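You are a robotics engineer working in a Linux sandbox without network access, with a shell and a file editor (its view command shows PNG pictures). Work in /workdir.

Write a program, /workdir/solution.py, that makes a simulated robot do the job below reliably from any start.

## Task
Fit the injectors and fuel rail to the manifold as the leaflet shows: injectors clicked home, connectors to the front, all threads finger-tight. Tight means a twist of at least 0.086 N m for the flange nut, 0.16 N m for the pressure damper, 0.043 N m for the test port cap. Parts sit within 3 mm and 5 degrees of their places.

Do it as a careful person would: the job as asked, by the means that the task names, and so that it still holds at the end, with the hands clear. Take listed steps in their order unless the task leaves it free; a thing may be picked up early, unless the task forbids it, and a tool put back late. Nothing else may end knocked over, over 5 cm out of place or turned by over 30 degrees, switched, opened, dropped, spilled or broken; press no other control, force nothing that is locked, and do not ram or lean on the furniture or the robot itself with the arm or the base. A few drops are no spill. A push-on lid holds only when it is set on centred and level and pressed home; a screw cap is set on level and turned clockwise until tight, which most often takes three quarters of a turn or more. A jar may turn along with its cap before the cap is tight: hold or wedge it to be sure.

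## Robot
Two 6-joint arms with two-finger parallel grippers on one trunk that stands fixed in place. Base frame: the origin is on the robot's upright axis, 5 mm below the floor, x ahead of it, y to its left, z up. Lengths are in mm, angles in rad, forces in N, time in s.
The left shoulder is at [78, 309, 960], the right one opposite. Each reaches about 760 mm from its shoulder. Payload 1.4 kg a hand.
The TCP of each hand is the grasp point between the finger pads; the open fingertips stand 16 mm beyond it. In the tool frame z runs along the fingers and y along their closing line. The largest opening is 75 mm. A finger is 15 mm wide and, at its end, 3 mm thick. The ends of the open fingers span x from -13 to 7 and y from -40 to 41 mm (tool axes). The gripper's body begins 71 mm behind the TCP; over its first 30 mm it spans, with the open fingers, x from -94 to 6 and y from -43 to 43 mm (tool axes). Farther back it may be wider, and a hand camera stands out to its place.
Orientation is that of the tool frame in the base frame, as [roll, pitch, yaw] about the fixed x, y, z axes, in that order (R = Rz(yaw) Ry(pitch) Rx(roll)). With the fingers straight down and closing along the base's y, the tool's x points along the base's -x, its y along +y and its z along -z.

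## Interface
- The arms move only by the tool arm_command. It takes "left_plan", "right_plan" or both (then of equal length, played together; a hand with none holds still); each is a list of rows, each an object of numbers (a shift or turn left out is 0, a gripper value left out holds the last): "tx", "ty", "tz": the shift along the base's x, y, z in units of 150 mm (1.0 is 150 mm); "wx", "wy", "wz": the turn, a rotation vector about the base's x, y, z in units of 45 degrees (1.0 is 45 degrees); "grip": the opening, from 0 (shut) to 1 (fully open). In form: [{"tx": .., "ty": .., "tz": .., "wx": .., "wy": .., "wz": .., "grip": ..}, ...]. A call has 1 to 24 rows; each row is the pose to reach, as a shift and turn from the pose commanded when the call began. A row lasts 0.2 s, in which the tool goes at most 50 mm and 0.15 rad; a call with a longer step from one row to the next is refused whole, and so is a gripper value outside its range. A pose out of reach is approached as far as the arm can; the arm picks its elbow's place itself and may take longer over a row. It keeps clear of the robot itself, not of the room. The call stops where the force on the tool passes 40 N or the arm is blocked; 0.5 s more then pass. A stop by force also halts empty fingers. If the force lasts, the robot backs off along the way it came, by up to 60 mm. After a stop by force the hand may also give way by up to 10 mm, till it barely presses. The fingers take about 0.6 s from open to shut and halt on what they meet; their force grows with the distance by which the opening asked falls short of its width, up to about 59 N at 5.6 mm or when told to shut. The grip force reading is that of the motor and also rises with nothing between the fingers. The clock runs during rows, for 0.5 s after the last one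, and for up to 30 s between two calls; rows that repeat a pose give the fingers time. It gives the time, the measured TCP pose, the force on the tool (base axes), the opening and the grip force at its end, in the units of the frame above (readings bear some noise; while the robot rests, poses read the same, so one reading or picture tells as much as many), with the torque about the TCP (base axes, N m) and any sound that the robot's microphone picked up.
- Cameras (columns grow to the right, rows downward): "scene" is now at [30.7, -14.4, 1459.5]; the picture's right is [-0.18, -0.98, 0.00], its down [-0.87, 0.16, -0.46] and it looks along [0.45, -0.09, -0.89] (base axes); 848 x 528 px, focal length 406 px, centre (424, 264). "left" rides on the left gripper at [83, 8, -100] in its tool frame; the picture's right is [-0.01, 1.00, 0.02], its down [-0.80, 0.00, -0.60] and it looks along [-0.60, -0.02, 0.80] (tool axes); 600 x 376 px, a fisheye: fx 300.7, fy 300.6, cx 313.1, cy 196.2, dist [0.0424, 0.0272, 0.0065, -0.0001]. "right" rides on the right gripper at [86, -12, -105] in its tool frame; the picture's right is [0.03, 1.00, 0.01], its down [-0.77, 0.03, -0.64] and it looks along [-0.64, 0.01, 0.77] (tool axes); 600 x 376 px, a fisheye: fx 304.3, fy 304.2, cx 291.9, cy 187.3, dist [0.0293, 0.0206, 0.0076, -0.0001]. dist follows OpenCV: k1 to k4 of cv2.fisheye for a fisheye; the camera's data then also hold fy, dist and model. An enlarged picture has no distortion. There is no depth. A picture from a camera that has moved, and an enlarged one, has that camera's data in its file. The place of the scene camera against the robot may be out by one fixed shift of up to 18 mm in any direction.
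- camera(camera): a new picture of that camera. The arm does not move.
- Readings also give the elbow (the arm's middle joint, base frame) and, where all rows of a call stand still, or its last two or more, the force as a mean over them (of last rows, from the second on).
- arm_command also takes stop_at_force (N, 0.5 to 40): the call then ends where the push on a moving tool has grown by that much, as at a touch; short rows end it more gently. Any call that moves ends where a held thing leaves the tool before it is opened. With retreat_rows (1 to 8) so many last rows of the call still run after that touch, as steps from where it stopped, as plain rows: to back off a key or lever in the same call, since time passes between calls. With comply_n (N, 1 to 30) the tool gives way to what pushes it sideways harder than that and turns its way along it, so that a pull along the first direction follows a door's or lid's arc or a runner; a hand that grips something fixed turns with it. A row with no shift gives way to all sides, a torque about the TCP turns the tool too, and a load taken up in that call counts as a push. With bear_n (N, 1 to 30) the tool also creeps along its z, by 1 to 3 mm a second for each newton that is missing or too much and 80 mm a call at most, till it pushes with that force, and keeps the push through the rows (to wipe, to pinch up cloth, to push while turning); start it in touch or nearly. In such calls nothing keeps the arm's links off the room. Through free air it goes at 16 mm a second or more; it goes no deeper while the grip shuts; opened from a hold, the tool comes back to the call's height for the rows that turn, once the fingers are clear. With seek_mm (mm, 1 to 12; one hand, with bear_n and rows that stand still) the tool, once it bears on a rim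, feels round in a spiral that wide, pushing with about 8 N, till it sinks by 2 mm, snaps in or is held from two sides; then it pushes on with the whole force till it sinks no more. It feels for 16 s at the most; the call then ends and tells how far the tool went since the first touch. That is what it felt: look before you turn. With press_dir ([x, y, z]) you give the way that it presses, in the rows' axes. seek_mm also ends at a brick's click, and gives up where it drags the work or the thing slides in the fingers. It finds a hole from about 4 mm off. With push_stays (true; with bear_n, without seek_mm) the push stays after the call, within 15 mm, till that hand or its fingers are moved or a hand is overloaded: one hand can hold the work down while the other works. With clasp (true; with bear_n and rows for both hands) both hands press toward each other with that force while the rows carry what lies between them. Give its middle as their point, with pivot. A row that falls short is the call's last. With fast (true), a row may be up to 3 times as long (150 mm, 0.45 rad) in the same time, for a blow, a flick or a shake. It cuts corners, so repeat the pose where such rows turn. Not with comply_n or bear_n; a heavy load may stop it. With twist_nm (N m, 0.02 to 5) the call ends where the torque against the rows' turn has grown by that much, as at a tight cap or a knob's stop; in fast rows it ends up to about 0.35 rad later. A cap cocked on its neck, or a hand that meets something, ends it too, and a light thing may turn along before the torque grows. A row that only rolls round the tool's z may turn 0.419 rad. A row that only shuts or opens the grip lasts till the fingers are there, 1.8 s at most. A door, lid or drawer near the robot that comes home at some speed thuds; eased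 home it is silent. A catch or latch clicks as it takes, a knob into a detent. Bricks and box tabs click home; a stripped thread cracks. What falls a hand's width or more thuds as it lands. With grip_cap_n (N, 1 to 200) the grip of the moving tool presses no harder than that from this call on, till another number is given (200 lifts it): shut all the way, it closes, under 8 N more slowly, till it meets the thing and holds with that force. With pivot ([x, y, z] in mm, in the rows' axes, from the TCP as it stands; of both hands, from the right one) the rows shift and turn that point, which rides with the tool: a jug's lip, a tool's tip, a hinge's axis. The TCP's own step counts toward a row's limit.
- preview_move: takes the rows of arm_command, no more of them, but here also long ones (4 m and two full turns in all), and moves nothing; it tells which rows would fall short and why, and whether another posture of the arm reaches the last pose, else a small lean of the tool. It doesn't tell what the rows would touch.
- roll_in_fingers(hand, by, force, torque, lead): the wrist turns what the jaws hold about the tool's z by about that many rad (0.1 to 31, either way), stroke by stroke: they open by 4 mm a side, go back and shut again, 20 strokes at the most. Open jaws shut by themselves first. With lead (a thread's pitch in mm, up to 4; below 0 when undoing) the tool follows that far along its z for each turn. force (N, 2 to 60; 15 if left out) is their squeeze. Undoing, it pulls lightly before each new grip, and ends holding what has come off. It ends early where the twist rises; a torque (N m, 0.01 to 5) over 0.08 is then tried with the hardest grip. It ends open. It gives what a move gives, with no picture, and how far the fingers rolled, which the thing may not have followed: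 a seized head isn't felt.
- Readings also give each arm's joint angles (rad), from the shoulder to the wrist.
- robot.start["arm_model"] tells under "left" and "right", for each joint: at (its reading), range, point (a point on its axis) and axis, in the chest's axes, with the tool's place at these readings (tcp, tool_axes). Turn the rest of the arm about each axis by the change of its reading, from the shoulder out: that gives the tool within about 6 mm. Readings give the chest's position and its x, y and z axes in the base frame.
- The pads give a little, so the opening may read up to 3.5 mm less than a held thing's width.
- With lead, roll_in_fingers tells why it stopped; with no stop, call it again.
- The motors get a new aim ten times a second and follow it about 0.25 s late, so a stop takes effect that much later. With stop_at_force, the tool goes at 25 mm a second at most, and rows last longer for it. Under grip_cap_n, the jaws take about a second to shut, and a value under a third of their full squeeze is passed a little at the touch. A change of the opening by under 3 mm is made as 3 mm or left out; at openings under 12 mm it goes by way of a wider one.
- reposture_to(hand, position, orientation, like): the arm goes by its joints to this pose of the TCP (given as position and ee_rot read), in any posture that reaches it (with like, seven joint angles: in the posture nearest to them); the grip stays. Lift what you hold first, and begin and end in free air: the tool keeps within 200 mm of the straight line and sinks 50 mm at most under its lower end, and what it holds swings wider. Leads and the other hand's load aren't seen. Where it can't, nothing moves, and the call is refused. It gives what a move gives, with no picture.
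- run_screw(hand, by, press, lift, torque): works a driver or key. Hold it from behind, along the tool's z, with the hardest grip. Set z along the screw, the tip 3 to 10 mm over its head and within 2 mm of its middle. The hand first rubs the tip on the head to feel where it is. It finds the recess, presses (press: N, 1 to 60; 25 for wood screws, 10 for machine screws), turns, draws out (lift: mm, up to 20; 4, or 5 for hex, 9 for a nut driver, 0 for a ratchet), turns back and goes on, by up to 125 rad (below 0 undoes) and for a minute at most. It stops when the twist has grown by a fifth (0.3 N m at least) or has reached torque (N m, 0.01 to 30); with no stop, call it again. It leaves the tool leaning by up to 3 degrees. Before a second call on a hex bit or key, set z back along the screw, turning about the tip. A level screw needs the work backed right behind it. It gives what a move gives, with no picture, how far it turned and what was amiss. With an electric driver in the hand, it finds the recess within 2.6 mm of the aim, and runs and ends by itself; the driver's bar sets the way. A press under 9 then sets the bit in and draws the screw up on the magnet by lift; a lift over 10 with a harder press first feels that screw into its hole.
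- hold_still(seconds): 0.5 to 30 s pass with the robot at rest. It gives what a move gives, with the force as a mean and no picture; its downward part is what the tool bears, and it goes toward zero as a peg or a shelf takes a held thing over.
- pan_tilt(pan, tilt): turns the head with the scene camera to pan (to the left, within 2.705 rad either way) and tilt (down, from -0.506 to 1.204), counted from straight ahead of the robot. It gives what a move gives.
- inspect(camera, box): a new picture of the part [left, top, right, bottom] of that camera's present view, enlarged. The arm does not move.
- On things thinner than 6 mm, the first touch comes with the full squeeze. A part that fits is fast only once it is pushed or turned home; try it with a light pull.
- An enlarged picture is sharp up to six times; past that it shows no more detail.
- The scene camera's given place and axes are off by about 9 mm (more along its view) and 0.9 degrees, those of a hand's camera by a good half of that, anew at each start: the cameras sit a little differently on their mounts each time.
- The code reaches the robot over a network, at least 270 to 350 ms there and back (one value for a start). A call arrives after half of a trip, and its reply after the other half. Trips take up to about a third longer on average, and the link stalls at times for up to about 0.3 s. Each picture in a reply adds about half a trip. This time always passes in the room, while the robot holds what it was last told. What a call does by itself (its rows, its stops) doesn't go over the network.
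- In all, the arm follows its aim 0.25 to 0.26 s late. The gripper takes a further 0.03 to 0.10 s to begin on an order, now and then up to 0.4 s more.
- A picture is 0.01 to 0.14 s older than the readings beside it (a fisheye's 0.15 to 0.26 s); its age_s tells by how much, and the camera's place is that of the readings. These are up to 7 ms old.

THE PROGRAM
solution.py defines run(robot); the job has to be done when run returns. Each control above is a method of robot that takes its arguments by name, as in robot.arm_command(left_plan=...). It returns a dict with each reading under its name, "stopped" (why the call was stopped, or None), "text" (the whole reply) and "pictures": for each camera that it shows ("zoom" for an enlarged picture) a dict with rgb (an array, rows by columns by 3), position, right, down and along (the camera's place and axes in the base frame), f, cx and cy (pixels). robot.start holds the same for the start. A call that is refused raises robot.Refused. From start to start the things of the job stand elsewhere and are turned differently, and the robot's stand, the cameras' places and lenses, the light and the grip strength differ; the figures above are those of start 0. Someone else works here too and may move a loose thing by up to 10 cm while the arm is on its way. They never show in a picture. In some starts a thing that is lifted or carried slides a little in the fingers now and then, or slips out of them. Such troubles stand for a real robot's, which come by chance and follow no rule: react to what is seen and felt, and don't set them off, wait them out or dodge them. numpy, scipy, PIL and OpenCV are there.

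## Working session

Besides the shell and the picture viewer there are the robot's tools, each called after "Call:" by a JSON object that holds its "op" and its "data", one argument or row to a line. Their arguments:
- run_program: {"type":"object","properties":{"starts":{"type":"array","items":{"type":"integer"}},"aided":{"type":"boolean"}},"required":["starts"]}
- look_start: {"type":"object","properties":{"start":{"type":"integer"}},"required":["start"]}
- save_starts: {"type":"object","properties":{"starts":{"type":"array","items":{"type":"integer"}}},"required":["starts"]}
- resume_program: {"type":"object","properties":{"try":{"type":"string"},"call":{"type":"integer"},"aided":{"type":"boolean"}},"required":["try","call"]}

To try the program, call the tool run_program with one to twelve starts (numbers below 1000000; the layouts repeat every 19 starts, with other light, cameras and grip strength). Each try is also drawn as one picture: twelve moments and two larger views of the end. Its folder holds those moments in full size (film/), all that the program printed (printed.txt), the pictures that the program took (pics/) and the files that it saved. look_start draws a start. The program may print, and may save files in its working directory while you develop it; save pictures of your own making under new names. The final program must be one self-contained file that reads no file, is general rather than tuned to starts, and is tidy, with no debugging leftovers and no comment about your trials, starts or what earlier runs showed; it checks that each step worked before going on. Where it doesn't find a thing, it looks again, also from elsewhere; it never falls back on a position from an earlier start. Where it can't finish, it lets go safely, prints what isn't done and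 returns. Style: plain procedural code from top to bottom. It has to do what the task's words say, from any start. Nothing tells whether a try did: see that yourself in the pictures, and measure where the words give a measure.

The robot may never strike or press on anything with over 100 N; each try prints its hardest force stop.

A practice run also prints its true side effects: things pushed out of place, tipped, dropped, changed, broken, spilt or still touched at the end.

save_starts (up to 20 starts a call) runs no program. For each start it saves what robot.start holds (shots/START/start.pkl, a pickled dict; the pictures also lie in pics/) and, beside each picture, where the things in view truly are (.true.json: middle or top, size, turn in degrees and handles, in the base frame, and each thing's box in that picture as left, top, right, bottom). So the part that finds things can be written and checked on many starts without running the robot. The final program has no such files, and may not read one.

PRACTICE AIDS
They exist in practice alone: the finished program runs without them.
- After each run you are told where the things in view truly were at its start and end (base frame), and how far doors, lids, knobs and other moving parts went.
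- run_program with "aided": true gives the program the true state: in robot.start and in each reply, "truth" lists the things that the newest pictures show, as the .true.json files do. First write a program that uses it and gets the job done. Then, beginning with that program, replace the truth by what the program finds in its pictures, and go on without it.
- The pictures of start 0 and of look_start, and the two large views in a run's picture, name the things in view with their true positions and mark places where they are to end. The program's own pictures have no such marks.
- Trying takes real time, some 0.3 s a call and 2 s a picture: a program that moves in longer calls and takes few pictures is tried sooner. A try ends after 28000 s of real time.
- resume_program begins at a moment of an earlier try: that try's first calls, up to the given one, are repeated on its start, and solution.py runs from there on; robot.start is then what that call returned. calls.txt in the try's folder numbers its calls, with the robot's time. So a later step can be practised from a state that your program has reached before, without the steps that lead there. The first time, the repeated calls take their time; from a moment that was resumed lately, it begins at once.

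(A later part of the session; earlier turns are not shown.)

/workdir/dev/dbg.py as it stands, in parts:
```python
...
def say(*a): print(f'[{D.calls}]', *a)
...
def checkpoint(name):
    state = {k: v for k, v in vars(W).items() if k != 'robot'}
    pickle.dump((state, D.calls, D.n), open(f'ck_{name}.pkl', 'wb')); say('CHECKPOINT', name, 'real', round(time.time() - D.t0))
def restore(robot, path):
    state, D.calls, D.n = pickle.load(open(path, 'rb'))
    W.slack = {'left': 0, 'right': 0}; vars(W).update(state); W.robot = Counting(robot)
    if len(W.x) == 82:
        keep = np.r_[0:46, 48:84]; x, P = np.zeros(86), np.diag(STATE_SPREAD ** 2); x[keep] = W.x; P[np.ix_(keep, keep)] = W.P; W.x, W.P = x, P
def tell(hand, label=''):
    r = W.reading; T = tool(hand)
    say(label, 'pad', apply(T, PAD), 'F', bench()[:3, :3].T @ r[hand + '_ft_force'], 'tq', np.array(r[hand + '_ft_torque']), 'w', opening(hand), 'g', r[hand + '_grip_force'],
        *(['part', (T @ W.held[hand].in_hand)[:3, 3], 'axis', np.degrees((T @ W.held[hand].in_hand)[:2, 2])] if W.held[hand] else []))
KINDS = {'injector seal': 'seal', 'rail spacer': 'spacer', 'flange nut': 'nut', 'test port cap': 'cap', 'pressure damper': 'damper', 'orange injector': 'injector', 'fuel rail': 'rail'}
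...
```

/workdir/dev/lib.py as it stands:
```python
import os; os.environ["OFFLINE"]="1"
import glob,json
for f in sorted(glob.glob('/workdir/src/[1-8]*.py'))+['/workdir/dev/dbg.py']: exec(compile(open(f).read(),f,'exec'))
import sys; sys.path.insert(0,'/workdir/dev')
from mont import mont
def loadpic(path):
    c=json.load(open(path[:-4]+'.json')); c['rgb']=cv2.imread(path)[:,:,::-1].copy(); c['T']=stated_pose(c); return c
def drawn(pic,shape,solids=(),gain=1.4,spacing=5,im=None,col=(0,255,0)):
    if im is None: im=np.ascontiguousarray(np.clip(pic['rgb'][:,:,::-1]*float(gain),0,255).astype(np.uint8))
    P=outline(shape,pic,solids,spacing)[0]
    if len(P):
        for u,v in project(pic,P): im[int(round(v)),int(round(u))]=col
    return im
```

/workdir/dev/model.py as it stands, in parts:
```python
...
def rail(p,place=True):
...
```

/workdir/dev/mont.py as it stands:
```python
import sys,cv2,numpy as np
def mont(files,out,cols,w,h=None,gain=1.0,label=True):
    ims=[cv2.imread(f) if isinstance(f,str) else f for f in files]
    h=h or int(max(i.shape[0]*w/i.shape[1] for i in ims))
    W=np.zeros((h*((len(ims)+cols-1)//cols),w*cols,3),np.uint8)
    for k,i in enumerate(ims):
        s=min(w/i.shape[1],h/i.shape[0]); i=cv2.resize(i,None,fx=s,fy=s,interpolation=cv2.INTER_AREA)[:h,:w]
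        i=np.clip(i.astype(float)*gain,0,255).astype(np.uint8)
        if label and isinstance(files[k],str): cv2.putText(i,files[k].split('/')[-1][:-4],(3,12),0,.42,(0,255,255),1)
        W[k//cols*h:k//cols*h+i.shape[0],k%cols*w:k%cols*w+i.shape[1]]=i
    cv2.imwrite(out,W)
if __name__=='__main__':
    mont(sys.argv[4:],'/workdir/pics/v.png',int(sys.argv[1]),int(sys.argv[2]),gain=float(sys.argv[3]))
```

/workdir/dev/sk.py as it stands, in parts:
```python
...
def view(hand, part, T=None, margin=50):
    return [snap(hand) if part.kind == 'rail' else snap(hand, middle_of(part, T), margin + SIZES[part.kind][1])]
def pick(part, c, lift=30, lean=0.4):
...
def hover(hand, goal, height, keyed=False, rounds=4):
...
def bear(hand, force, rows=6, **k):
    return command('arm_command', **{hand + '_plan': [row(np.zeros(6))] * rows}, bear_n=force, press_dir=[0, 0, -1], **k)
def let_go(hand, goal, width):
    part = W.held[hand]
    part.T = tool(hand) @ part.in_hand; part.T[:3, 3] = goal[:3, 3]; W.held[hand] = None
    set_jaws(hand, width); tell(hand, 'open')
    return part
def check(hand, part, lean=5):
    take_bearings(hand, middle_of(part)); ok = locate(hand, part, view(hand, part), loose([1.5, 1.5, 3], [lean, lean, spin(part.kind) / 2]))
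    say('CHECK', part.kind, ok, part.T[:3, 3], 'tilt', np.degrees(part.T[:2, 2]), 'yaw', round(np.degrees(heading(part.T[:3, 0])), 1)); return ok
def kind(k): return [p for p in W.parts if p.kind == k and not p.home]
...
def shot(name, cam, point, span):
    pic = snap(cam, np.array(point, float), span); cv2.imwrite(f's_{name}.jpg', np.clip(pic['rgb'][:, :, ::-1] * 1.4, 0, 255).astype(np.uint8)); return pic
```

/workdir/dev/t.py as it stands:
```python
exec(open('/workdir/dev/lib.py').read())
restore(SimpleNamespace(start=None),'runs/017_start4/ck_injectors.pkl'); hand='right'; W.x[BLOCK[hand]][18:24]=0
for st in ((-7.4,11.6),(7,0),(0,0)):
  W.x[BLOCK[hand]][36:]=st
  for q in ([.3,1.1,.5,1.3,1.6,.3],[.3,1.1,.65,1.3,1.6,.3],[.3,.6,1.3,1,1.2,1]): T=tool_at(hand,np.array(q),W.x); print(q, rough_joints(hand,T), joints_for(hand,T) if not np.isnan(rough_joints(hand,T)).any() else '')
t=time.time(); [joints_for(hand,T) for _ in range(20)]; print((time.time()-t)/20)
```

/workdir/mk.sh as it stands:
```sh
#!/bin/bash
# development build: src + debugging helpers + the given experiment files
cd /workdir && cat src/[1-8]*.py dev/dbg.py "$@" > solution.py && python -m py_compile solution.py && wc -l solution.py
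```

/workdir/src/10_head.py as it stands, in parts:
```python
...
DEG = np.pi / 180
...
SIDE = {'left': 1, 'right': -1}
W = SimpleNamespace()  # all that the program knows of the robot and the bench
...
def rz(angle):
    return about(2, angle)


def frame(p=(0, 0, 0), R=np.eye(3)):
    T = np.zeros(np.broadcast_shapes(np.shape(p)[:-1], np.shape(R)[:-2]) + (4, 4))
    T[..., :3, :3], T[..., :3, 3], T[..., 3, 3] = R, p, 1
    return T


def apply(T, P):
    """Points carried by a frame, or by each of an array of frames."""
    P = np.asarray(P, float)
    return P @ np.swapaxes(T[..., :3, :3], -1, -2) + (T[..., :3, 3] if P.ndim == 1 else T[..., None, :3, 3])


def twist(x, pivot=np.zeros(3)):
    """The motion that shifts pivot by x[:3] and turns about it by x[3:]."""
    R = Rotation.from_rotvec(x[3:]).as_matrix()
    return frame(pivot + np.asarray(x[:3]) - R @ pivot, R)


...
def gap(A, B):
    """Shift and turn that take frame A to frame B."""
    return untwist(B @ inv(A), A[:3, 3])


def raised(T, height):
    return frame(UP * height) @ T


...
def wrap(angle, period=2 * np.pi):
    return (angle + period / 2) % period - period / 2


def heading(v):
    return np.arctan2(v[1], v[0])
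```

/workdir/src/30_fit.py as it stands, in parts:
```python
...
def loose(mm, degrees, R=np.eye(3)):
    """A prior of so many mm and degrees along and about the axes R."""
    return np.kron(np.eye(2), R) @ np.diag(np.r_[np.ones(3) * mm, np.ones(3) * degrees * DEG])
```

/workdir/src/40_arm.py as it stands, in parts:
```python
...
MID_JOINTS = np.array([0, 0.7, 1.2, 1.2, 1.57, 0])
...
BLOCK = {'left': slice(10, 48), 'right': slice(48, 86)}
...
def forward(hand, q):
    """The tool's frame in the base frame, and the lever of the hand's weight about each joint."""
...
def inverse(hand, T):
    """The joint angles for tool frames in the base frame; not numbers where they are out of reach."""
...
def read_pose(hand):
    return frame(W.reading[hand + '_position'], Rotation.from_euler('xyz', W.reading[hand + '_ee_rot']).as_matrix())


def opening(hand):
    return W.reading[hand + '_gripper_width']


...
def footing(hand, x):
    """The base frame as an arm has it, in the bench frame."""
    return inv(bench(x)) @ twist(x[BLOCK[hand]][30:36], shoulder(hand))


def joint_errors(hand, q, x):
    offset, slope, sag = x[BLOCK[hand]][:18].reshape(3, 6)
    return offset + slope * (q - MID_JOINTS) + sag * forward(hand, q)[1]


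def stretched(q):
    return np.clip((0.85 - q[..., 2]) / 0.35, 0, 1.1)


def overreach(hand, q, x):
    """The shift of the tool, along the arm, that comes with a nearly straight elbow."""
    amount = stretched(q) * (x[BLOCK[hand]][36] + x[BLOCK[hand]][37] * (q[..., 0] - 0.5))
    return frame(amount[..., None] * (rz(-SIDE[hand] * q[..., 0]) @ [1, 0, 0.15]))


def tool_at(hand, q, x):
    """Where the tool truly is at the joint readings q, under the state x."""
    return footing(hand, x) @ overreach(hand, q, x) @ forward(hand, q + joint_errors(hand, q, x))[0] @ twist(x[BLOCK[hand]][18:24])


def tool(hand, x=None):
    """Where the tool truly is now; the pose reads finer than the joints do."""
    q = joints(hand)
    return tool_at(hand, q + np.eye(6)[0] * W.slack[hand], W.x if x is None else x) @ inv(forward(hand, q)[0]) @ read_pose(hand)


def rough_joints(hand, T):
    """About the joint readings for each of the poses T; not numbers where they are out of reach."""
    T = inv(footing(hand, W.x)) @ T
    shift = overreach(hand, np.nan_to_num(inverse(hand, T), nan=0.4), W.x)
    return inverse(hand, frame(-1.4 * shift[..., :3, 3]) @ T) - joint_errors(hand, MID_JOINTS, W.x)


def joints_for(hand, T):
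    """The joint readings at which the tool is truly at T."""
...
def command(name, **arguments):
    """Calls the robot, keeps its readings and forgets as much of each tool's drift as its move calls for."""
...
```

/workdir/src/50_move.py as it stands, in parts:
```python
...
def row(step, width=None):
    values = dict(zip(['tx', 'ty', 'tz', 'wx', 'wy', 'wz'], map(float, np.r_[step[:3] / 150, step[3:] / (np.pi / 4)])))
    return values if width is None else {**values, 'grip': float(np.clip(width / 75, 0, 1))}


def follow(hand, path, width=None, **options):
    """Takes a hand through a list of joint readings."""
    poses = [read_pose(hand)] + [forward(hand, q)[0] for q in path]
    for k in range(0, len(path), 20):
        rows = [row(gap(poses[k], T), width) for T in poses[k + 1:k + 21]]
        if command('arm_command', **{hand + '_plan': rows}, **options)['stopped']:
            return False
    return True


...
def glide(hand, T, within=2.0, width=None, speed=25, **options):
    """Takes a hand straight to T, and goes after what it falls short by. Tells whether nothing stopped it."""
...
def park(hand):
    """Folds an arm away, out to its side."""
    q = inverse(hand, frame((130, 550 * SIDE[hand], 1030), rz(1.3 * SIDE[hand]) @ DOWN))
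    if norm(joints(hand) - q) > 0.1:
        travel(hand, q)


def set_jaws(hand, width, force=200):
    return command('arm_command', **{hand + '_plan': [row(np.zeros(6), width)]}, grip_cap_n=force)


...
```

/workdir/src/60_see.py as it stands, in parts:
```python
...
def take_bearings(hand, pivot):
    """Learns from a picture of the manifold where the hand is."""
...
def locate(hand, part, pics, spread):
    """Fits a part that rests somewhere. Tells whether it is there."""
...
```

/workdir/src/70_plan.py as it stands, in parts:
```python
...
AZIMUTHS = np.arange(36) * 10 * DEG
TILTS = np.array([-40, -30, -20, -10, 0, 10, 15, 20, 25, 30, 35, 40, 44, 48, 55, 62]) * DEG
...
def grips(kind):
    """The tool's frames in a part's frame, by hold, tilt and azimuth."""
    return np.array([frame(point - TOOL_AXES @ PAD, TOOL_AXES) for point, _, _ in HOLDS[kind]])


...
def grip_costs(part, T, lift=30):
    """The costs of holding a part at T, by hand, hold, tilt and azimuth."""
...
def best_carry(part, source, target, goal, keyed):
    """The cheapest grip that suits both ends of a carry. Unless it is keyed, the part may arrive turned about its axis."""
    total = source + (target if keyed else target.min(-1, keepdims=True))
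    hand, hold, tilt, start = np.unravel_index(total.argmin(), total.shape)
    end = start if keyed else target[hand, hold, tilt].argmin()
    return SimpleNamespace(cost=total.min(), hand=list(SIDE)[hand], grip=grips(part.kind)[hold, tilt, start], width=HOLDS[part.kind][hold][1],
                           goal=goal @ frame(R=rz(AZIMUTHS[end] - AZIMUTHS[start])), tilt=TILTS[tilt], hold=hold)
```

```bash
cd /workdir && python - <<'E'
s=open('src/40_arm.py').read()
a=s.index("def overreach("); b=s.index("def tool_at(")
s=s[:a]+'''def overreach(hand, swing, x):
    """How much farther than it should an arm reaches with its elbow straight, and which way."""
    return x[BLOCK[hand]][36] + x[BLOCK[hand]][37] * (swing - 0.5), rz(-SIDE[hand] * swing) @ [1, 0, 0.15]


'''+s[b:]
s=s.replace("""    return footing(hand, x) @ overreach(hand, q, x) @ forward""","""    amount, way = overreach(hand, q[..., 0], x)
    return footing(hand, x) @ frame((stretched(q) * amount)[..., None] * way) @ forward""")
s=s.replace("""    shift = overreach(hand, np.nan_to_num(inverse(hand, T), nan=0.4), W.x)
    return inverse(hand, frame(-1.4 * shift[..., :3, 3]) @ T) - joint_errors(hand, MID_JOINTS, W.x)""","""    amount, way = overreach(hand, inverse(hand, T)[..., 0], W.x)
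    return inverse(hand, frame(np.maximum(0, -amount)[..., None] * way) @ T) - joint_errors(hand, MID_JOINTS, W.x)""")
open('src/40_arm.py','w').write(s)
E
python dev/t.py | head -4
cat > dev/x7.py <<'E'
SEATS = {'nut': 133.1, 'cap': 136.5, 'damper': 137.3}
def stroke_plan(part, seat):
    cost = grip_costs(part, seat, 15); best = None
    for n in (12, 9, 6):
        run = np.max([np.roll(cost, k, -1) for k in range(n + 1)], axis=0)
        if run.min() < np.inf: break
    hand, hold, tilt, end = np.unravel_index(run.argmin(), run.shape)
    say('stroke', list(SIDE)[hand], 'hold', hold, 'tilt', np.degrees(TILTS[tilt]), 'from az', end * 10, 'span', n * 10, 'cost', run.min())
    return hand, hold, tilt, end, n
def arc(hand, T0, centre, angle, dz=0, width=None, step=0.14, **k):
    n = int(np.ceil(abs(angle) / step))
    path = [joints_for(hand, twist(np.r_[0, 0, dz * s, 0, 0, angle * s], centre) @ T0) for s in np.arange(1, n + 1) / n]
    return follow(hand, path, width, **k)
def main(robot):
    restore(robot, '/workdir/runs/025_start4/ck_end.pkl')
    hand = 'left'; bear(hand, 1); rail = let_go(hand, frame((0, 0, 99.4)), 36); rail.T = frame((0, 0, 99.4)); rail.home = True
    glide(hand, raised(tool(hand), 25), 5); check(hand, rail, 0.5)
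    seat = frame((38, 88, 133.1)); part = kind('nut')[0]
    h, hold, tilt, start, n = stroke_plan(part, seat); hand = list(SIDE)[h]
    best = None
    for part in kind('nut'):
        source = grip_costs(part, part.T); target = np.full_like(source, np.inf); target[h, hold, tilt, start] = 0
        c = best_carry(part, source, target, seat, False)
        if best is None or c.cost < best[1].cost: best = part, c
    part, c = best; say(part.T[:3, 3], c.cost)
    pick(part, c); hover(hand, c.goal, 15)
    checkpoint('nuthover')
    bear(hand, 3, 6); tell(hand, 'bear'); take_bearings(hand, seat[:3, 3]); tell(hand, 'seen'); shot('n0', hand, (38, 88, 140), 50)
    checkpoint('nuton')
    centre = np.array([38, 88, 140.]); T0 = tool(hand)
    for k in range(4):
        arc(hand, tool(hand), centre, -n * 10 * DEG, bear_n=3, press_dir=[0, 0, -1]); tell(hand, 'turned'); say(W.reading['text'].split('\n')[-6:])
        set_jaws(hand, 24); part.T = tool(hand) @ part.in_hand; W.held[hand] = None
        check(hand, part, 3)
        arc(hand, tool(hand), centre, n * 10 * DEG); check(hand, part, 3)
        G = frame(R=rz(AZIMUTHS[start])) @ grips('nut')[hold, tilt, 0]
        glide(hand, frame(part.T[:3, 3]) @ G, 1)
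        set_jaws(hand, 0, 20); tell(hand, 'shut'); part.in_hand = inv(tool(hand)) @ part.T; W.held[hand] = part; part.T = None
E
./mk.sh dev/sk.py dev/x7.py
```

```text
[0.3, 1.1, 0.5, 1.3, 1.6, 0.3] [0.3 1.1 0.5 1.3 1.6 0.3] [0.3 1.1 0.5 1.3 1.6 0.3]
[0.3, 1.1, 0.65, 1.3, 1.6, 0.3] [0.3  1.14 0.57 1.34 1.6  0.3 ] [0.3  1.1  0.65 1.3  1.6  0.3 ]
[0.3, 0.6, 1.3, 1, 1.2, 1] [0.3  0.64 1.23 1.03 1.2  1.  ] [0.3 0.6 1.3 1.  1.2 1. ]
[0.3, 1.1, 0.5, 1.3, 1.6, 0.3] [0.3 nan nan nan 1.6 0.3] 
1100 solution.py
```

Call:
{"op": "resume_program", "data": {
  "try": "025_start4",
  "call": 379,
  "aided": true
}}

```text
start 4: the program ran to its end; ended at 759 s after 64 calls; force stops 0; side effects: inj nut1 is still touched; picture: runs/028_start4/film.png
truly, at the start (base frame, mm): injector seal middle [435.0, -188.0, 749.0], turned -23.0 degrees; injector seal middle [370.0, -321.0, 749.0], turned 144.0 degrees; injector seal middle [607.0, 305.0, 749.0], turned -89.0 degrees; injector seal middle [453.0, -264.0, 749.0], turned 109.0 degrees; fuel rail middle [331.0, 50.0, 771.0], turned -91.0 degrees; rail spacer middle [620.0, -113.0, 755.0], turned -72.0 degrees; orange injector middle [367.0, 297.0, 785.0], turned -161.0 degrees; orange injector middle [415.0, 297.0, 785.0], turned -173.0 degrees; orange injector middle [458.0, 296.0, 785.0], turned -155.0 degrees; orange injector middle [506.0, 296.0, 785.0], turned -169.0 degrees; flange nut middle [568.0, 496.0, 748.0], turned 116.0 degrees; flange nut middle [360.0, 474.0, 748.0], turned -111.0 degrees; pressure damper middle [566.0, -135.0, 761.0], turned -78.0 degrees; test port cap middle [389.0, 456.0, 751.0], turned -155.0 degrees
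truly, at the end (base frame, mm): injector seal middle [418.0, 88.0, 797.0], turned 9.0 degrees; injector seal middle [415.0, -88.0, 797.0], turned 131.0 degrees; injector seal middle [419.0, 176.0, 797.0], turned -103.0 degrees; injector seal middle [417.0, 0.0, 797.0], turned -27.0 degrees; fuel rail middle [437.0, 59.0, 866.0], turned -91.0 degrees; rail spacer middle [456.0, 132.0, 859.0], turned -60.0 degrees; rail spacer middle [454.0, -45.0, 859.0], turned -71.0 degrees; orange injector middle [409.0, 88.0, 820.0], turned -91.0 degrees; orange injector middle [408.0, 0.0, 820.0], turned -88.0 degrees; orange injector middle [407.0, -88.0, 820.0], turned -92.0 degrees; orange injector middle [410.0, 176.0, 820.0], turned -92.0 degrees; flange nut middle [568.0, 496.0, 748.0], turned 116.0 degrees; flange nut middle [456.0, 132.0, 889.0], turned 130.0 degrees; pressure damper middle [566.0, -135.0, 761.0], turned -78.0 degrees; test port cap middle [389.0, 456.0, 751.0], turned -155.0 degrees; leaflet middle [792.0, 67.0, 875.0], turned -91.0 degrees
```

```bash
cd /workdir && cut -c1-230 runs/028_start4/log.txt | grep -v locate; python dev/mont.py 4 300 1 runs/028_start4/s_n0.jpg $(ls runs/028_start4/o*nut.jpg | tail -11)
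```

```text
[381] open pad [  0.79   0.34 122.69] F [-0.09 -0.7  -0.4 ] tq [0.01 0.01 0.02] w 35.7 g 0.1
[384] CHECK rail True [-0.01  0.06 99.72] tilt [-0.03 -0.14] yaw -0.2
[384] stroke left hold 0 tilt 14.999999999999998 from az 40 span 120 cost 0.28721876627664517
[384] [-65.   429.64   0.  ] 0.11532890303795992
[391] grasp err [0.05 0.31 0.19 0.02 0.06 0.18]
[393] shut pad [-59.98 429.37   8.27] F [ 1.   -0.08  0.  ] tq [-0.01 -0.02 -0.02] w 12.2 g 27.2
[394] up pad [-60.35 429.26  36.26] F [-0.69 -0.41 -0.7 ] tq [ 0.01 -0.02  0.02] w 12.2 g 27.8 part [-60.18 429.38  28.33] axis [-0.32 -0.41]
  [397] held nut o61 q=0.52 n=434 [ 0.95  0.51  0.91  1.25 -1.01 10.78] sd [0.21 0.17 0.24]
[397] hover err [ 1.08 -0.54 -9.98 -1.31 -0.15 -0.  ]
  [402] held nut o62 q=0.55 n=432 [-0.12 -0.14  0.15  0.69 -0.1   0.45] sd [0.2  0.16 0.24]
[402] hover err [-0.12 -0.42  0.49  0.48  0.37  0.  ]
[402] hover pad [ 38.67  88.69 156.76] F [ 2.03 -1.97  0.8 ] tq [-0.02  0.    0.  ] w 12.2 g 26.8 part [ 38.12  88.42 147.61] axis [-0.37  0.48]
[402] CHECKPOINT nuthover real 105
[403] bear pad [ 38.48  89.06 150.36] F [-1.72  0.97 -0.4 ] tq [-0.02  0.02  0.01] w 12.2 g 27.2 part [ 37.95  88.79 141.2 ] axis [-0.48  0.44]
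[404] seen pad [ 38.4   88.8  150.69] F [-1.72  0.97 -0.4 ] tq [-0.02  0.02  0.01] w 12.2 g 27.2 part [ 37.88  88.52 141.53] axis [-0.54  0.54]
[405] CHECKPOINT nuton real 109
[406] turned pad [ 38.98  85.57 147.54] F [-2.21  0.76  2.8 ] tq [-0.05 -0.01  0.04] w 12.2 g 27.0 part [ 39.09  86.04 138.37] axis [0.14 0.93]
[406] ['right_joint angles: [-1.295, 0.145, 0.0, 1.471, 1.531, 1.576, 0.0]', 'right_elbow: [76.0, -356.0, 1221.0]', "left joints allow a turn about the tool's z of: [1.047, -3.142]", 'chest position: [0.1, 0.1, 960.0]', 'chest axe
[409] CHECK nut True [ 39.17  85.51 139.29] tilt [0.13 1.37] yaw 160.0
[412] CHECK nut True [ 39.78  89.1  139.93] tilt [-0.99 -1.26] yaw 160.3
[415] shut pad [ 39.6   89.05 148.5 ] F [ 3.82 -1.03  2.  ] tq [-0.01 -0.01 -0.05] w 12.3 g 16.7
[416] turned pad [ 38.33  86.15 146.34] F [-1.69 -0.33  5.3 ] tq [0.08 0.03 0.09] w 12.3 g 16.6 part [ 38.31  85.97 137.76] axis [-0.7   1.47]
[416] ['right_joint angles: [-1.295, 0.145, 0.0, 1.471, 1.531, 1.576, 0.0]', 'right_elbow: [76.0, -356.0, 1221.0]', "left joints allow a turn about the tool's z of: [1.047, -3.142]", 'chest position: [0.0, 0.1, 960.0]', 'chest axe
[419] CHECK nut True [ 39.2   85.2  139.04] tilt [-0.07  1.37] yaw 40.5
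[422] CHECK nut True [ 39.98  89.58 139.3 ] tilt [-0.92 -1.04] yaw 40.6
[424] shut pad [ 40.45  89.8  147.55] F [ 1.71 -0.57  1.2 ] tq [-0.04  0.06  0.  ] w 12.3 g 16.4
[425] turned pad [ 39.15  85.92 145.85] F [-3.6   0.24  1.8 ] tq [0.04 0.04 0.03] w 12.3 g 16.8 part [ 39.29  86.36 137.59] axis [-1.12  1.89]
[425] ['right_joint angles: [-1.295, 0.145, 0.0, 1.471, 1.531, 1.576, 0.0]', 'right_elbow: [76.0, -356.0, 1221.0]', "left joints allow a turn about the tool's z of: [1.047, -3.142]", 'chest position: [0.1, 0.1, 960.0]', 'chest axe
[428] CHECK nut True [ 39.23  85.66 138.64] tilt [-0.12  1.28] yaw -79.3
[431] CHECK nut True [ 40.07  89.69 138.76] tilt [-1.04 -1.04] yaw -79.2
[434] shut pad [ 40.73  90.33 147.04] F [0.4  0.01 0.3 ] tq [ 0.01 -0.02  0.03] w 12.3 g 18.1
[435] turned pad [ 38.73  84.68 145.5 ] F [-2.49 -0.64  6.6 ] tq [0.03 0.04 0.05] w 12.3 g 18.2 part [ 38.52  85.53 137.22] axis [-0.58  1.7 ]
[435] ['right_joint angles: [-1.295, 0.145, 0.0, 1.471, 1.531, 1.576, 0.0]', 'right_elbow: [76.0, -356.0, 1221.0]', "left joints allow a turn about the tool's z of: [1.047, -3.142]", 'chest position: [0.0, 0.1, 960.0]', 'chest axe
[438] CHECK nut True [ 38.91  85.62 138.38] tilt [-0.18  1.26] yaw 160.9
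[441] CHECK nut True [ 39.87  89.36 138.57] tilt [-0.93 -1.08] yaw 161.0
[443] shut pad [ 40.09  89.44 146.58] F [ 2.82 -1.25  2.2 ] tq [0.05 0.13 0.02] w 12.3 g 17.4
[443] CHECKPOINT end real 155
```

View /workdir/pics/v.png

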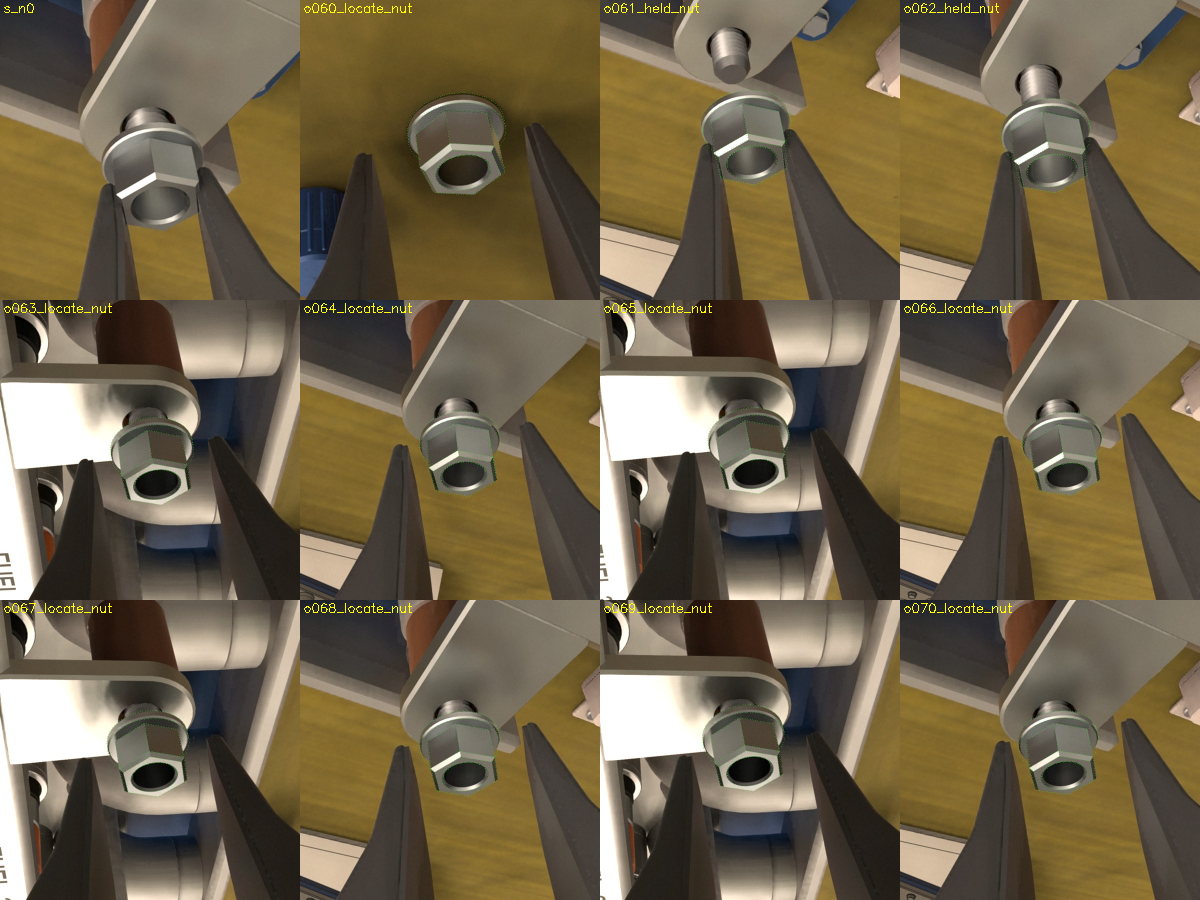

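```bash
cd /workdir && python - <<'E'
s=open('dev/x7.py').read()
s=s[:s.index('def main')]+'''def on_axis(hand, part, seat):
    take_bearings(hand, seat[:3, 3]); part.T[:2, 3] = seat[:2, 3]; part.T[:3, :3] = rz(heading(part.T[:3, 0]))
    ok = locate(hand, part, view(hand, part), loose([.15, .15, 2], [.2, .2, 20]))
    tr = [t for t in getattr(D, 'truth', []) if KINDS.get(t['name']) == part.kind and t['centre'][2] > 850]
    say('AXIS', ok, part.T[:3, 3], 'yaw', round(np.degrees(heading(part.T[:3, 0])) % 60, 1), [(t['foot_top_z'], t['yaw']) for t in tr])
'''
open('dev/th.py','w').write(s)
open('dev/x7.py','w').write('''def main(robot):
    restore(robot, '/workdir/runs/028_start4/ck_end.pkl')
    hand = 'left'; part = W.held[hand]; seat = frame((38, 88, 133.1)); centre = seat[:3, 3]
    set_jaws(hand, 24); part.T = tool(hand) @ part.in_hand; W.held[hand] = None; on_axis(hand, part, seat)
    span = 180 * DEG; G = grips('nut')[0, 5, 0]; z = part.T[2, 3]; start = 70 * DEG
    start += wrap(heading(part.T[:3, 0]) - start, np.pi / 3)
    cost = grip_costs(part, part.T, 15)[0, 0, 5]; say(np.flatnonzero(cost < np.inf) * 10, np.degrees(start))
    tight = 0
    for k in range(20):
        T = frame((38, 88, z), rz(start)) @ G
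        now = tool(hand); back = wrap(heading(T[:3, 1]) - heading(now[:3, 1]) - np.pi / 2) + np.pi / 2
        if abs(back) > .1: arc(hand, twist(np.r_[0, 0, 0, 0, 0, -back], centre) @ T, centre, back)
        glide(hand, T, 1.5)
        force = [12, 12, 20, 30, 45, 200, 200][tight]
        set_jaws(hand, 0, force); w = opening(hand); t0 = np.array(W.reading[hand + '_ft_torque'])
        y0 = heading(tool(hand)[:3, 1])
        n = 22; path = [joints_for(hand, twist(np.r_[0, 0, -.625 * s, 0, 0, -span * s], centre) @ T) for s in np.arange(1, n + 1) / n]
        rows = [row(gap(read_pose(hand), forward(hand, q)[0])) for q in path]
        ok = follow(hand, path, twist_nm=[.15, .25, .4, .6, .9, 1.5, 2.5][tight])
        turned = wrap(y0 - heading(tool(hand)[:3, 1]) - 2) + 2
        tell(hand, f'{k} F{force} w0 {w} tq0 {t0[2]} turned {np.degrees(turned):.0f}')
        set_jaws(hand, 24); z = max(133.1, z - 1.25 * turned / 2 / np.pi)
        if k % 3 == 2 or z < 134.5 or not ok:
            part.T = frame((38, 88, z), rz(start - turned)); on_axis(hand, part, seat); z = part.T[2, 3]
            start = 70 * DEG + wrap(heading(part.T[:3, 0]) - 70 * DEG, np.pi / 3)
        if z < 134 and not ok or z < 133.3:
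            tight += 1
            if tight == 1: checkpoint('nuttight')
            if tight == 7: break
''')
E
./mk.sh dev/sk.py dev/th.py dev/x7.py
```

```text
1109 solution.py
```

Call:
{"op": "resume_program", "data": {
  "try": "028_start4",
  "call": 443,
  "aided": true
}}

```text
start 4: the program ran to its end; ended at 1066 s after 154 calls; force stops 0; side effects: none; picture: runs/029_start4/film.png
truly, at the start (base frame, mm): injector seal middle [435.0, -188.0, 749.0], turned -23.0 degrees; injector seal middle [370.0, -321.0, 749.0], turned 144.0 degrees; injector seal middle [607.0, 305.0, 749.0], turned -89.0 degrees; injector seal middle [453.0, -264.0, 749.0], turned 109.0 degrees; fuel rail middle [331.0, 50.0, 771.0], turned -91.0 degrees; rail spacer middle [620.0, -113.0, 755.0], turned -72.0 degrees; orange injector middle [367.0, 297.0, 785.0], turned -161.0 degrees; orange injector middle [415.0, 297.0, 785.0], turned -173.0 degrees; orange injector middle [458.0, 296.0, 785.0], turned -155.0 degrees; orange injector middle [506.0, 296.0, 785.0], turned -169.0 degrees; flange nut middle [568.0, 496.0, 748.0], turned 116.0 degrees; flange nut middle [360.0, 474.0, 748.0], turned -111.0 degrees; pressure damper middle [566.0, -135.0, 761.0], turned -78.0 degrees; test port cap middle [389.0, 456.0, 751.0], turned -155.0 degrees
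truly, at the end (base frame, mm): injector seal middle [418.0, 88.0, 797.0], turned 9.0 degrees; injector seal middle [415.0, -88.0, 797.0], turned 131.0 degrees; injector seal middle [419.0, 176.0, 797.0], turned -103.0 degrees; injector seal middle [417.0, 0.0, 797.0], turned -27.0 degrees; fuel rail middle [437.0, 59.0, 866.0], turned -91.0 degrees; rail spacer middle [456.0, 132.0, 859.0], turned -60.0 degrees; rail spacer middle [454.0, -45.0, 859.0], turned -71.0 degrees; orange injector middle [409.0, 88.0, 820.0], turned -91.0 degrees; orange injector middle [408.0, 0.0, 820.0], turned -88.0 degrees; orange injector middle [407.0, -88.0, 820.0], turned -92.0 degrees; orange injector middle [410.0, 176.0, 820.0], turned -92.0 degrees; flange nut middle [456.0, 132.0, 883.0], turned -111.0 degrees; pressure damper middle [566.0, -135.0, 761.0], turned -78.0 degrees; leaflet middle [792.0, 67.0, 875.0], turned -91.0 degrees
```

```bash
cd /workdir && cut -c1-230 runs/029_start4/log.txt | grep -v locate
```

```text
[446] AXIS True [ 37.92  88.09 140.2 ] yaw 40.5 [([883.0, 894.0], 130.0)]
[446] [ 70  80  90 100 110 120 130 140 150 160 170 180 190 200 210 220 230 240 250 260 270 280 290] 40.50767323155662
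[450] 0 F12 w0 12.5 tq0 0.01 turned 179 pad [ 38.06  88.46 147.83] F [ 1.72 -0.97  0.4 ] tq [0.01 0.01 0.04] w 12.5 g 14.0
[459] 1 F12 w0 12.5 tq0 -0.02 turned 180 pad [ 38.39  88.62 146.9 ] F [-1.54  1.97 -3.3 ] tq [-0.06  0.    0.06] w 12.5 g 15.1
[466] 2 F12 w0 12.5 tq0 0.02 turned 180 pad [ 37.83  87.62 146.84] F [ 3.52 -1.34  1.3 ] tq [ 0.07 -0.03  0.09] w 12.5 g 14.1
[469] AXIS True [ 38.55  87.39 137.09] yaw 40.5 [([881.0, 892.0], -50.0)]
[475] 3 F12 w0 12.5 tq0 0.02 turned 180 pad [ 38.02  89.52 144.69] F [-2.53  1.66 -0.1 ] tq [-0.05 -0.06  0.07] w 12.5 g 13.7
[482] 4 F12 w0 12.5 tq0 0.02 turned 180 pad [ 38.26  89.18 144.69] F [ 4.95 -2.81  1.1 ] tq [0.01 0.11 0.  ] w 12.5 g 11.4
[489] 5 F12 w0 12.5 tq0 0.01 turned 180 pad [ 37.78  88.62 143.57] F [ 1.92 -1.17  3.8 ] tq [-0.06  0.06  0.03] w 12.5 g 11.0
[492] AXIS True [ 38.55  87.45 135.21] yaw 40.7 [([880.0, 890.0], 130.0)]
[499] 6 F12 w0 12.5 tq0 -0.03 turned 180 pad [ 37.57  87.26 143.92] F [ 3.32 -1.34  3.5 ] tq [-0.07  0.    0.06] w 12.5 g 10.9
[506] 7 F12 w0 12.3 tq0 0.0 turned 180 pad [ 37.6   87.94 142.54] F [-0.31  0.79 -0.4 ] tq [-0.02  0.01  0.03] w 12.3 g 16.0
[509] AXIS True [ 38.47  87.44 134.07] yaw 40.8 [([878.0, 889.0], 130.0)]
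[515] 8 F12 w0 12.5 tq0 -0.03 turned 180 pad [ 38.17  88.37 141.6 ] F [-1.82  1.27  0.2 ] tq [ 0.   -0.01  0.05] w 12.5 g 14.8
[518] AXIS True [ 38.53  87.37 133.52] yaw 41.8 [([878.0, 888.0], -49.0)]
[523] stopped: stopped in row 8 (left hand): the torque grew by the amount asked; the commanded pose is now the measured one
[523] 9 F12 w0 12.5 tq0 0.0 turned 50 pad [ 39.65  87.53 141.73] F [ 4.81 -0.31  1.7 ] tq [-0.04  0.03 -0.02] w 12.9 g 9.9
[526] AXIS True [ 38.03  88.19 134.66] yaw 54.8 [([878.0, 888.0], -96.0)]
[530] stopped: stopped in row 3 (left hand): the torque grew by the amount asked; the commanded pose is now the measured one
[530] 10 F12 w0 12.3 tq0 -0.01 turned 11 pad [ 41.25  90.38 143.71] F [-1.41  0.57  1.7 ] tq [ 0.    0.02 -0.05] w 12.7 g 11.3
[533] AXIS True [ 37.88  88.12 134.68] yaw 52.6 [([878.0, 888.0], -98.0)]
[537] stopped: stopped in row 3 (left hand): the torque grew by the amount asked; the commanded pose is now the measured one
[537] 11 F12 w0 12.3 tq0 0.02 turned 7 pad [ 37.89  87.97 143.91] F [-1.01  0.68  0.1 ] tq [-0.02 -0.01  0.01] w 12.9 g 11.9
[540] AXIS True [ 37.99  88.02 134.46] yaw 49.8 [([878.0, 888.0], -100.0)]
[543] stopped: stopped in row 15 (left hand): the held thing left the tool; the commanded pose is now the measured one
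[543] 12 F12 w0 12.5 tq0 0.08 turned 119 pad [ 44.19  78.1  143.36] F [ 0.51 -0.69  0.9 ] tq [ 0.    0.02 -0.05] w 0.0 g 40.4
[546] AXIS True [ 38.82  88.19 133.69] yaw 49.5 [([878.0, 888.0], -100.0)]
[546] CHECKPOINT nuttight real 202
[550] stopped: stopped in row 16 (left hand): the held thing left the tool; the commanded pose is now the measured one
[550] 13 F12 w0 12.5 tq0 0.03 turned 130 pad [ 42.83  77.42 143.01] F [ 0.31 -0.79  0.  ] tq [-0.03 -0.01  0.  ] w 0.0 g 40.5
[553] AXIS True [ 38.59  88.08 134.14] yaw 50.1 [([878.0, 888.0], -101.0)]
[557] stopped: stopped in row 17 (left hand): the held thing left the tool; the commanded pose is now the measured one
[557] 14 F12 w0 12.3 tq0 0.01 turned 131 pad [ 42.94  77.43 141.63] F [-0.8  -0.01  0.2 ] tq [-0.09  0.    0.04] w 0.0 g 40.5
[560] AXIS True [ 38.59  88.04 133.96] yaw 49.7 [([878.0, 888.0], -101.0)]
[564] stopped: stopped in row 16 (left hand): the held thing left the tool; the commanded pose is now the measured one
[564] 15 F20 w0 12.3 tq0 0.01 turned 123 pad [ 43.99  77.08 142.14] F [0.3  0.21 0.5 ] tq [-0.05 -0.03  0.01] w 0.0 g 41.2
[567] AXIS True [ 38.57  88.07 133.99] yaw 49.0 [([878.0, 888.0], -101.0)]
[572] 16 F30 w0 12.2 tq0 0.0 turned 181 pad [ 38.19  88.66 142.63] F [-1.5   0.17  0.1 ] tq [-0.04  0.01 -0.01] w 12.2 g 28.7
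[575] AXIS True [ 38.57  87.5  133.54] yaw 47.6 [([878.0, 888.0], -103.0)]
[580] stopped: stopped in row 11 (left hand): the held thing left the tool; the commanded pose is now the measured one
[580] 17 F30 w0 12.2 tq0 -0.01 turned 88 pad [ 49.54  82.68 142.91] F [ 0.  -0.1  0.6] tq [-0.04 -0.02 -0.02] w 0.0 g 40.8
[583] AXIS True [ 38.25  88.25 134.25] yaw 46.8 [([878.0, 888.0], -104.0)]
[587] stopped: stopped in row 13 (left hand): the held thing left the tool; the commanded pose is now the measured one
[587] 18 F30 w0 12.2 tq0 0.08 turned 102 pad [ 45.89  82.22 143.64] F [ 0.82 -0.99  0.9 ] tq [ 0.   -0.05  0.05] w 0.0 g 40.9
[590] AXIS True [ 38.78  88.51 133.93] yaw 46.6 [([878.0, 888.0], -104.0)]
[594] stopped: stopped in row 13 (left hand): the held thing left the tool; the commanded pose is now the measured one
[594] 19 F45 w0 12.0 tq0 -0.05 turned 98 pad [ 47.1   84.01 143.36] F [ 1.42 -1.07 -1.3 ] tq [-0.04 -0.07  0.01] w 0.0 g 0.0
[597] AXIS False [ 38.    88.   133.59] yaw 8.6 [([878.0, 888.0], -111.0)]
[597] CHECKPOINT end real 299
```

```bash
cd /workdir
cat > dev/x7.py <<'E'
SEAT = {'nut': (38, -88, 134.6, 142.8), 'cap': (0, 130, 136.5, 145), 'damper': (0, -136, 137.3, 145.8)}
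def window(cost, n): return np.max([np.roll(cost, k, -1) for k in range(n + 1)], axis=0)
def screw(k, limits):
    x, y, z0, top = SEAT[k]; seat = frame((x, y, z0)); centre = seat[:3, 3]; part = kind(k)[0]
    cost = grip_costs(part, seat, 25); source = grip_costs(part, part.T)
    c, n = min([(best_carry(part, source, window(cost, n) + (18 - n) / 10, seat, False), n) for n in (12, 15, 18)], key=lambda o: o[0].cost); hand = c.hand
    say('plan', k, hand, c.cost, np.degrees(c.tilt), c.hold, n); span = n * 10 * DEG
    for h in SIDE:
        if h != hand: park(h)
    pick(part, c); hover(hand, c.goal, top - z0 + 6); checkpoint(k + 'hover')
    bear(hand, 4, 8); tell(hand, 'bear'); take_bearings(hand, centre); tell(hand, 'seen'); shot(k + '0', hand, (x, y, top + 5), 70)
    T = tool(hand); start = T.copy()
    arc(hand, T, centre, -span, bear_n=3, press_dir=[0, 0, -1]); tell(hand, 'turned')
    command('arm_command', **{hand + '_plan': [row(np.zeros(6))] * 4}, bear_n=2, press_dir=[0, 0, 1]); tell(hand, 'pulled')
    bear(hand, 1, 4); tell(hand, 'back')
    set_jaws(hand, c.width); part.T = tool(hand) @ part.in_hand; G = inv(frame(apply(part.T, (0, 0, 0)))) @ tool(hand); W.held[hand] = None; on_axis(hand, part, seat)
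    G = c.goal @ c.grip; G[:3, 3] -= centre; z = part.T[2, 3]; turned = span; tight = 0
    for j in range(30):
        T = frame((x, y, z)) @ G
        arc(hand, twist(np.r_[0, 0, 0, 0, 0, -turned], centre) @ T, centre, turned); glide(hand, T, 1.5)
        force, twist_nm = limits[tight]
        set_jaws(hand, 0, force); w = opening(hand); y0 = heading(tool(hand)[:3, 1])
        ok = arc(hand, T, centre, -span, -span / 2 / np.pi, step=0.15 if n == 18 else 0.14, twist_nm=twist_nm)
        turned = wrap(y0 - heading(tool(hand)[:3, 1]) - 2) + 2
        tell(hand, f'{j} F{force} lim {twist_nm} w0 {w} turned {np.degrees(turned):.0f}')
        set_jaws(hand, c.width); z = z - turned / 2 / np.pi; before = z
        if j % 2 == 1 or not ok or tight:
            part.T = frame((x, y, z), rz(heading(part.T[:3, 0]))); on_axis(hand, part, seat); z = part.T[2, 3]
        if not ok or tight or j > 20:
            tight += 1
            if tight == len(limits): break
    glide(hand, raised(tool(hand), 25), 5); part.home = True; checkpoint(k)
def main(robot):
    restore(robot, '/workdir/runs/029_start4/ck_end.pkl')
    nut = [p for p in W.parts if p.kind == 'nut' and p.T[2, 3] > 100][0]; nut.home = True; nut.T = frame((38, 88, 134.6)); glide('left', raised(tool('left'), 25), 5)
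    screw('cap', [(15, .08), (15, .08), (25, .15), (40, .3), (200, .6), (200, 1.2)])
    screw('damper', [(25, .2), (25, .2), (30, .35), (40, .6), (200, 1), (200, 2)])
E
sed -i 's/    for k in range(0, len(path), 20):/    for k in range(0, len(path), 24):/; s/poses\[k + 1:k + 21\]/poses[k + 1:k + 25]/' src/50_move.py && sed -i 's/step=0.15 if n == 18 else 0.14, //' dev/x7.py && ./mk.sh dev/sk.py dev/th.py dev/x7.py
```

```text
1117 solution.py
```

Call:
{"op": "resume_program", "data": {
  "try": "029_start4",
  "call": 597,
  "aided": true
}}

```text
start 4: the program ran to its end; ended at 1443 s after 189 calls; force stops 0; side effects: none; picture: runs/030_start4/film.png
truly, at the start (base frame, mm): injector seal middle [435.0, -188.0, 749.0], turned -23.0 degrees; injector seal middle [370.0, -321.0, 749.0], turned 144.0 degrees; injector seal middle [607.0, 305.0, 749.0], turned -89.0 degrees; injector seal middle [453.0, -264.0, 749.0], turned 109.0 degrees; fuel rail middle [331.0, 50.0, 771.0], turned -91.0 degrees; rail spacer middle [620.0, -113.0, 755.0], turned -72.0 degrees; orange injector middle [367.0, 297.0, 785.0], turned -161.0 degrees; orange injector middle [415.0, 297.0, 785.0], turned -173.0 degrees; orange injector middle [458.0, 296.0, 785.0], turned -155.0 degrees; orange injector middle [506.0, 296.0, 785.0], turned -169.0 degrees; flange nut middle [568.0, 496.0, 748.0], turned 116.0 degrees; flange nut middle [360.0, 474.0, 748.0], turned -111.0 degrees; pressure damper middle [566.0, -135.0, 761.0], turned -78.0 degrees; test port cap middle [389.0, 456.0, 751.0], turned -155.0 degrees
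truly, at the end (base frame, mm): injector seal middle [418.0, 88.0, 797.0], turned 9.0 degrees; injector seal middle [415.0, -88.0, 797.0], turned 131.0 degrees; injector seal middle [419.0, 176.0, 797.0], turned -103.0 degrees; injector seal middle [417.0, 0.0, 797.0], turned -27.0 degrees; fuel rail middle [437.0, 59.0, 866.0], turned -91.0 degrees; rail spacer middle [456.0, 132.0, 859.0], turned -60.0 degrees; rail spacer middle [453.0, -45.0, 859.0], turned -71.0 degrees; orange injector middle [409.0, 88.0, 820.0], turned -91.0 degrees; orange injector middle [408.0, 0.0, 820.0], turned -88.0 degrees; orange injector middle [407.0, -88.0, 820.0], turned -92.0 degrees; orange injector middle [410.0, 176.0, 820.0], turned -92.0 degrees; flange nut middle [568.0, 496.0, 748.0], turned 116.0 degrees; flange nut middle [456.0, 132.0, 883.0], turned -109.0 degrees; pressure damper middle [416.0, -92.0, 900.0], turned 28.0 degrees; test port cap middle [418.0, 174.0, 889.0], turned -101.0 degrees; leaflet middle [792.0, 67.0, 875.0], turned -91.0 degrees
```

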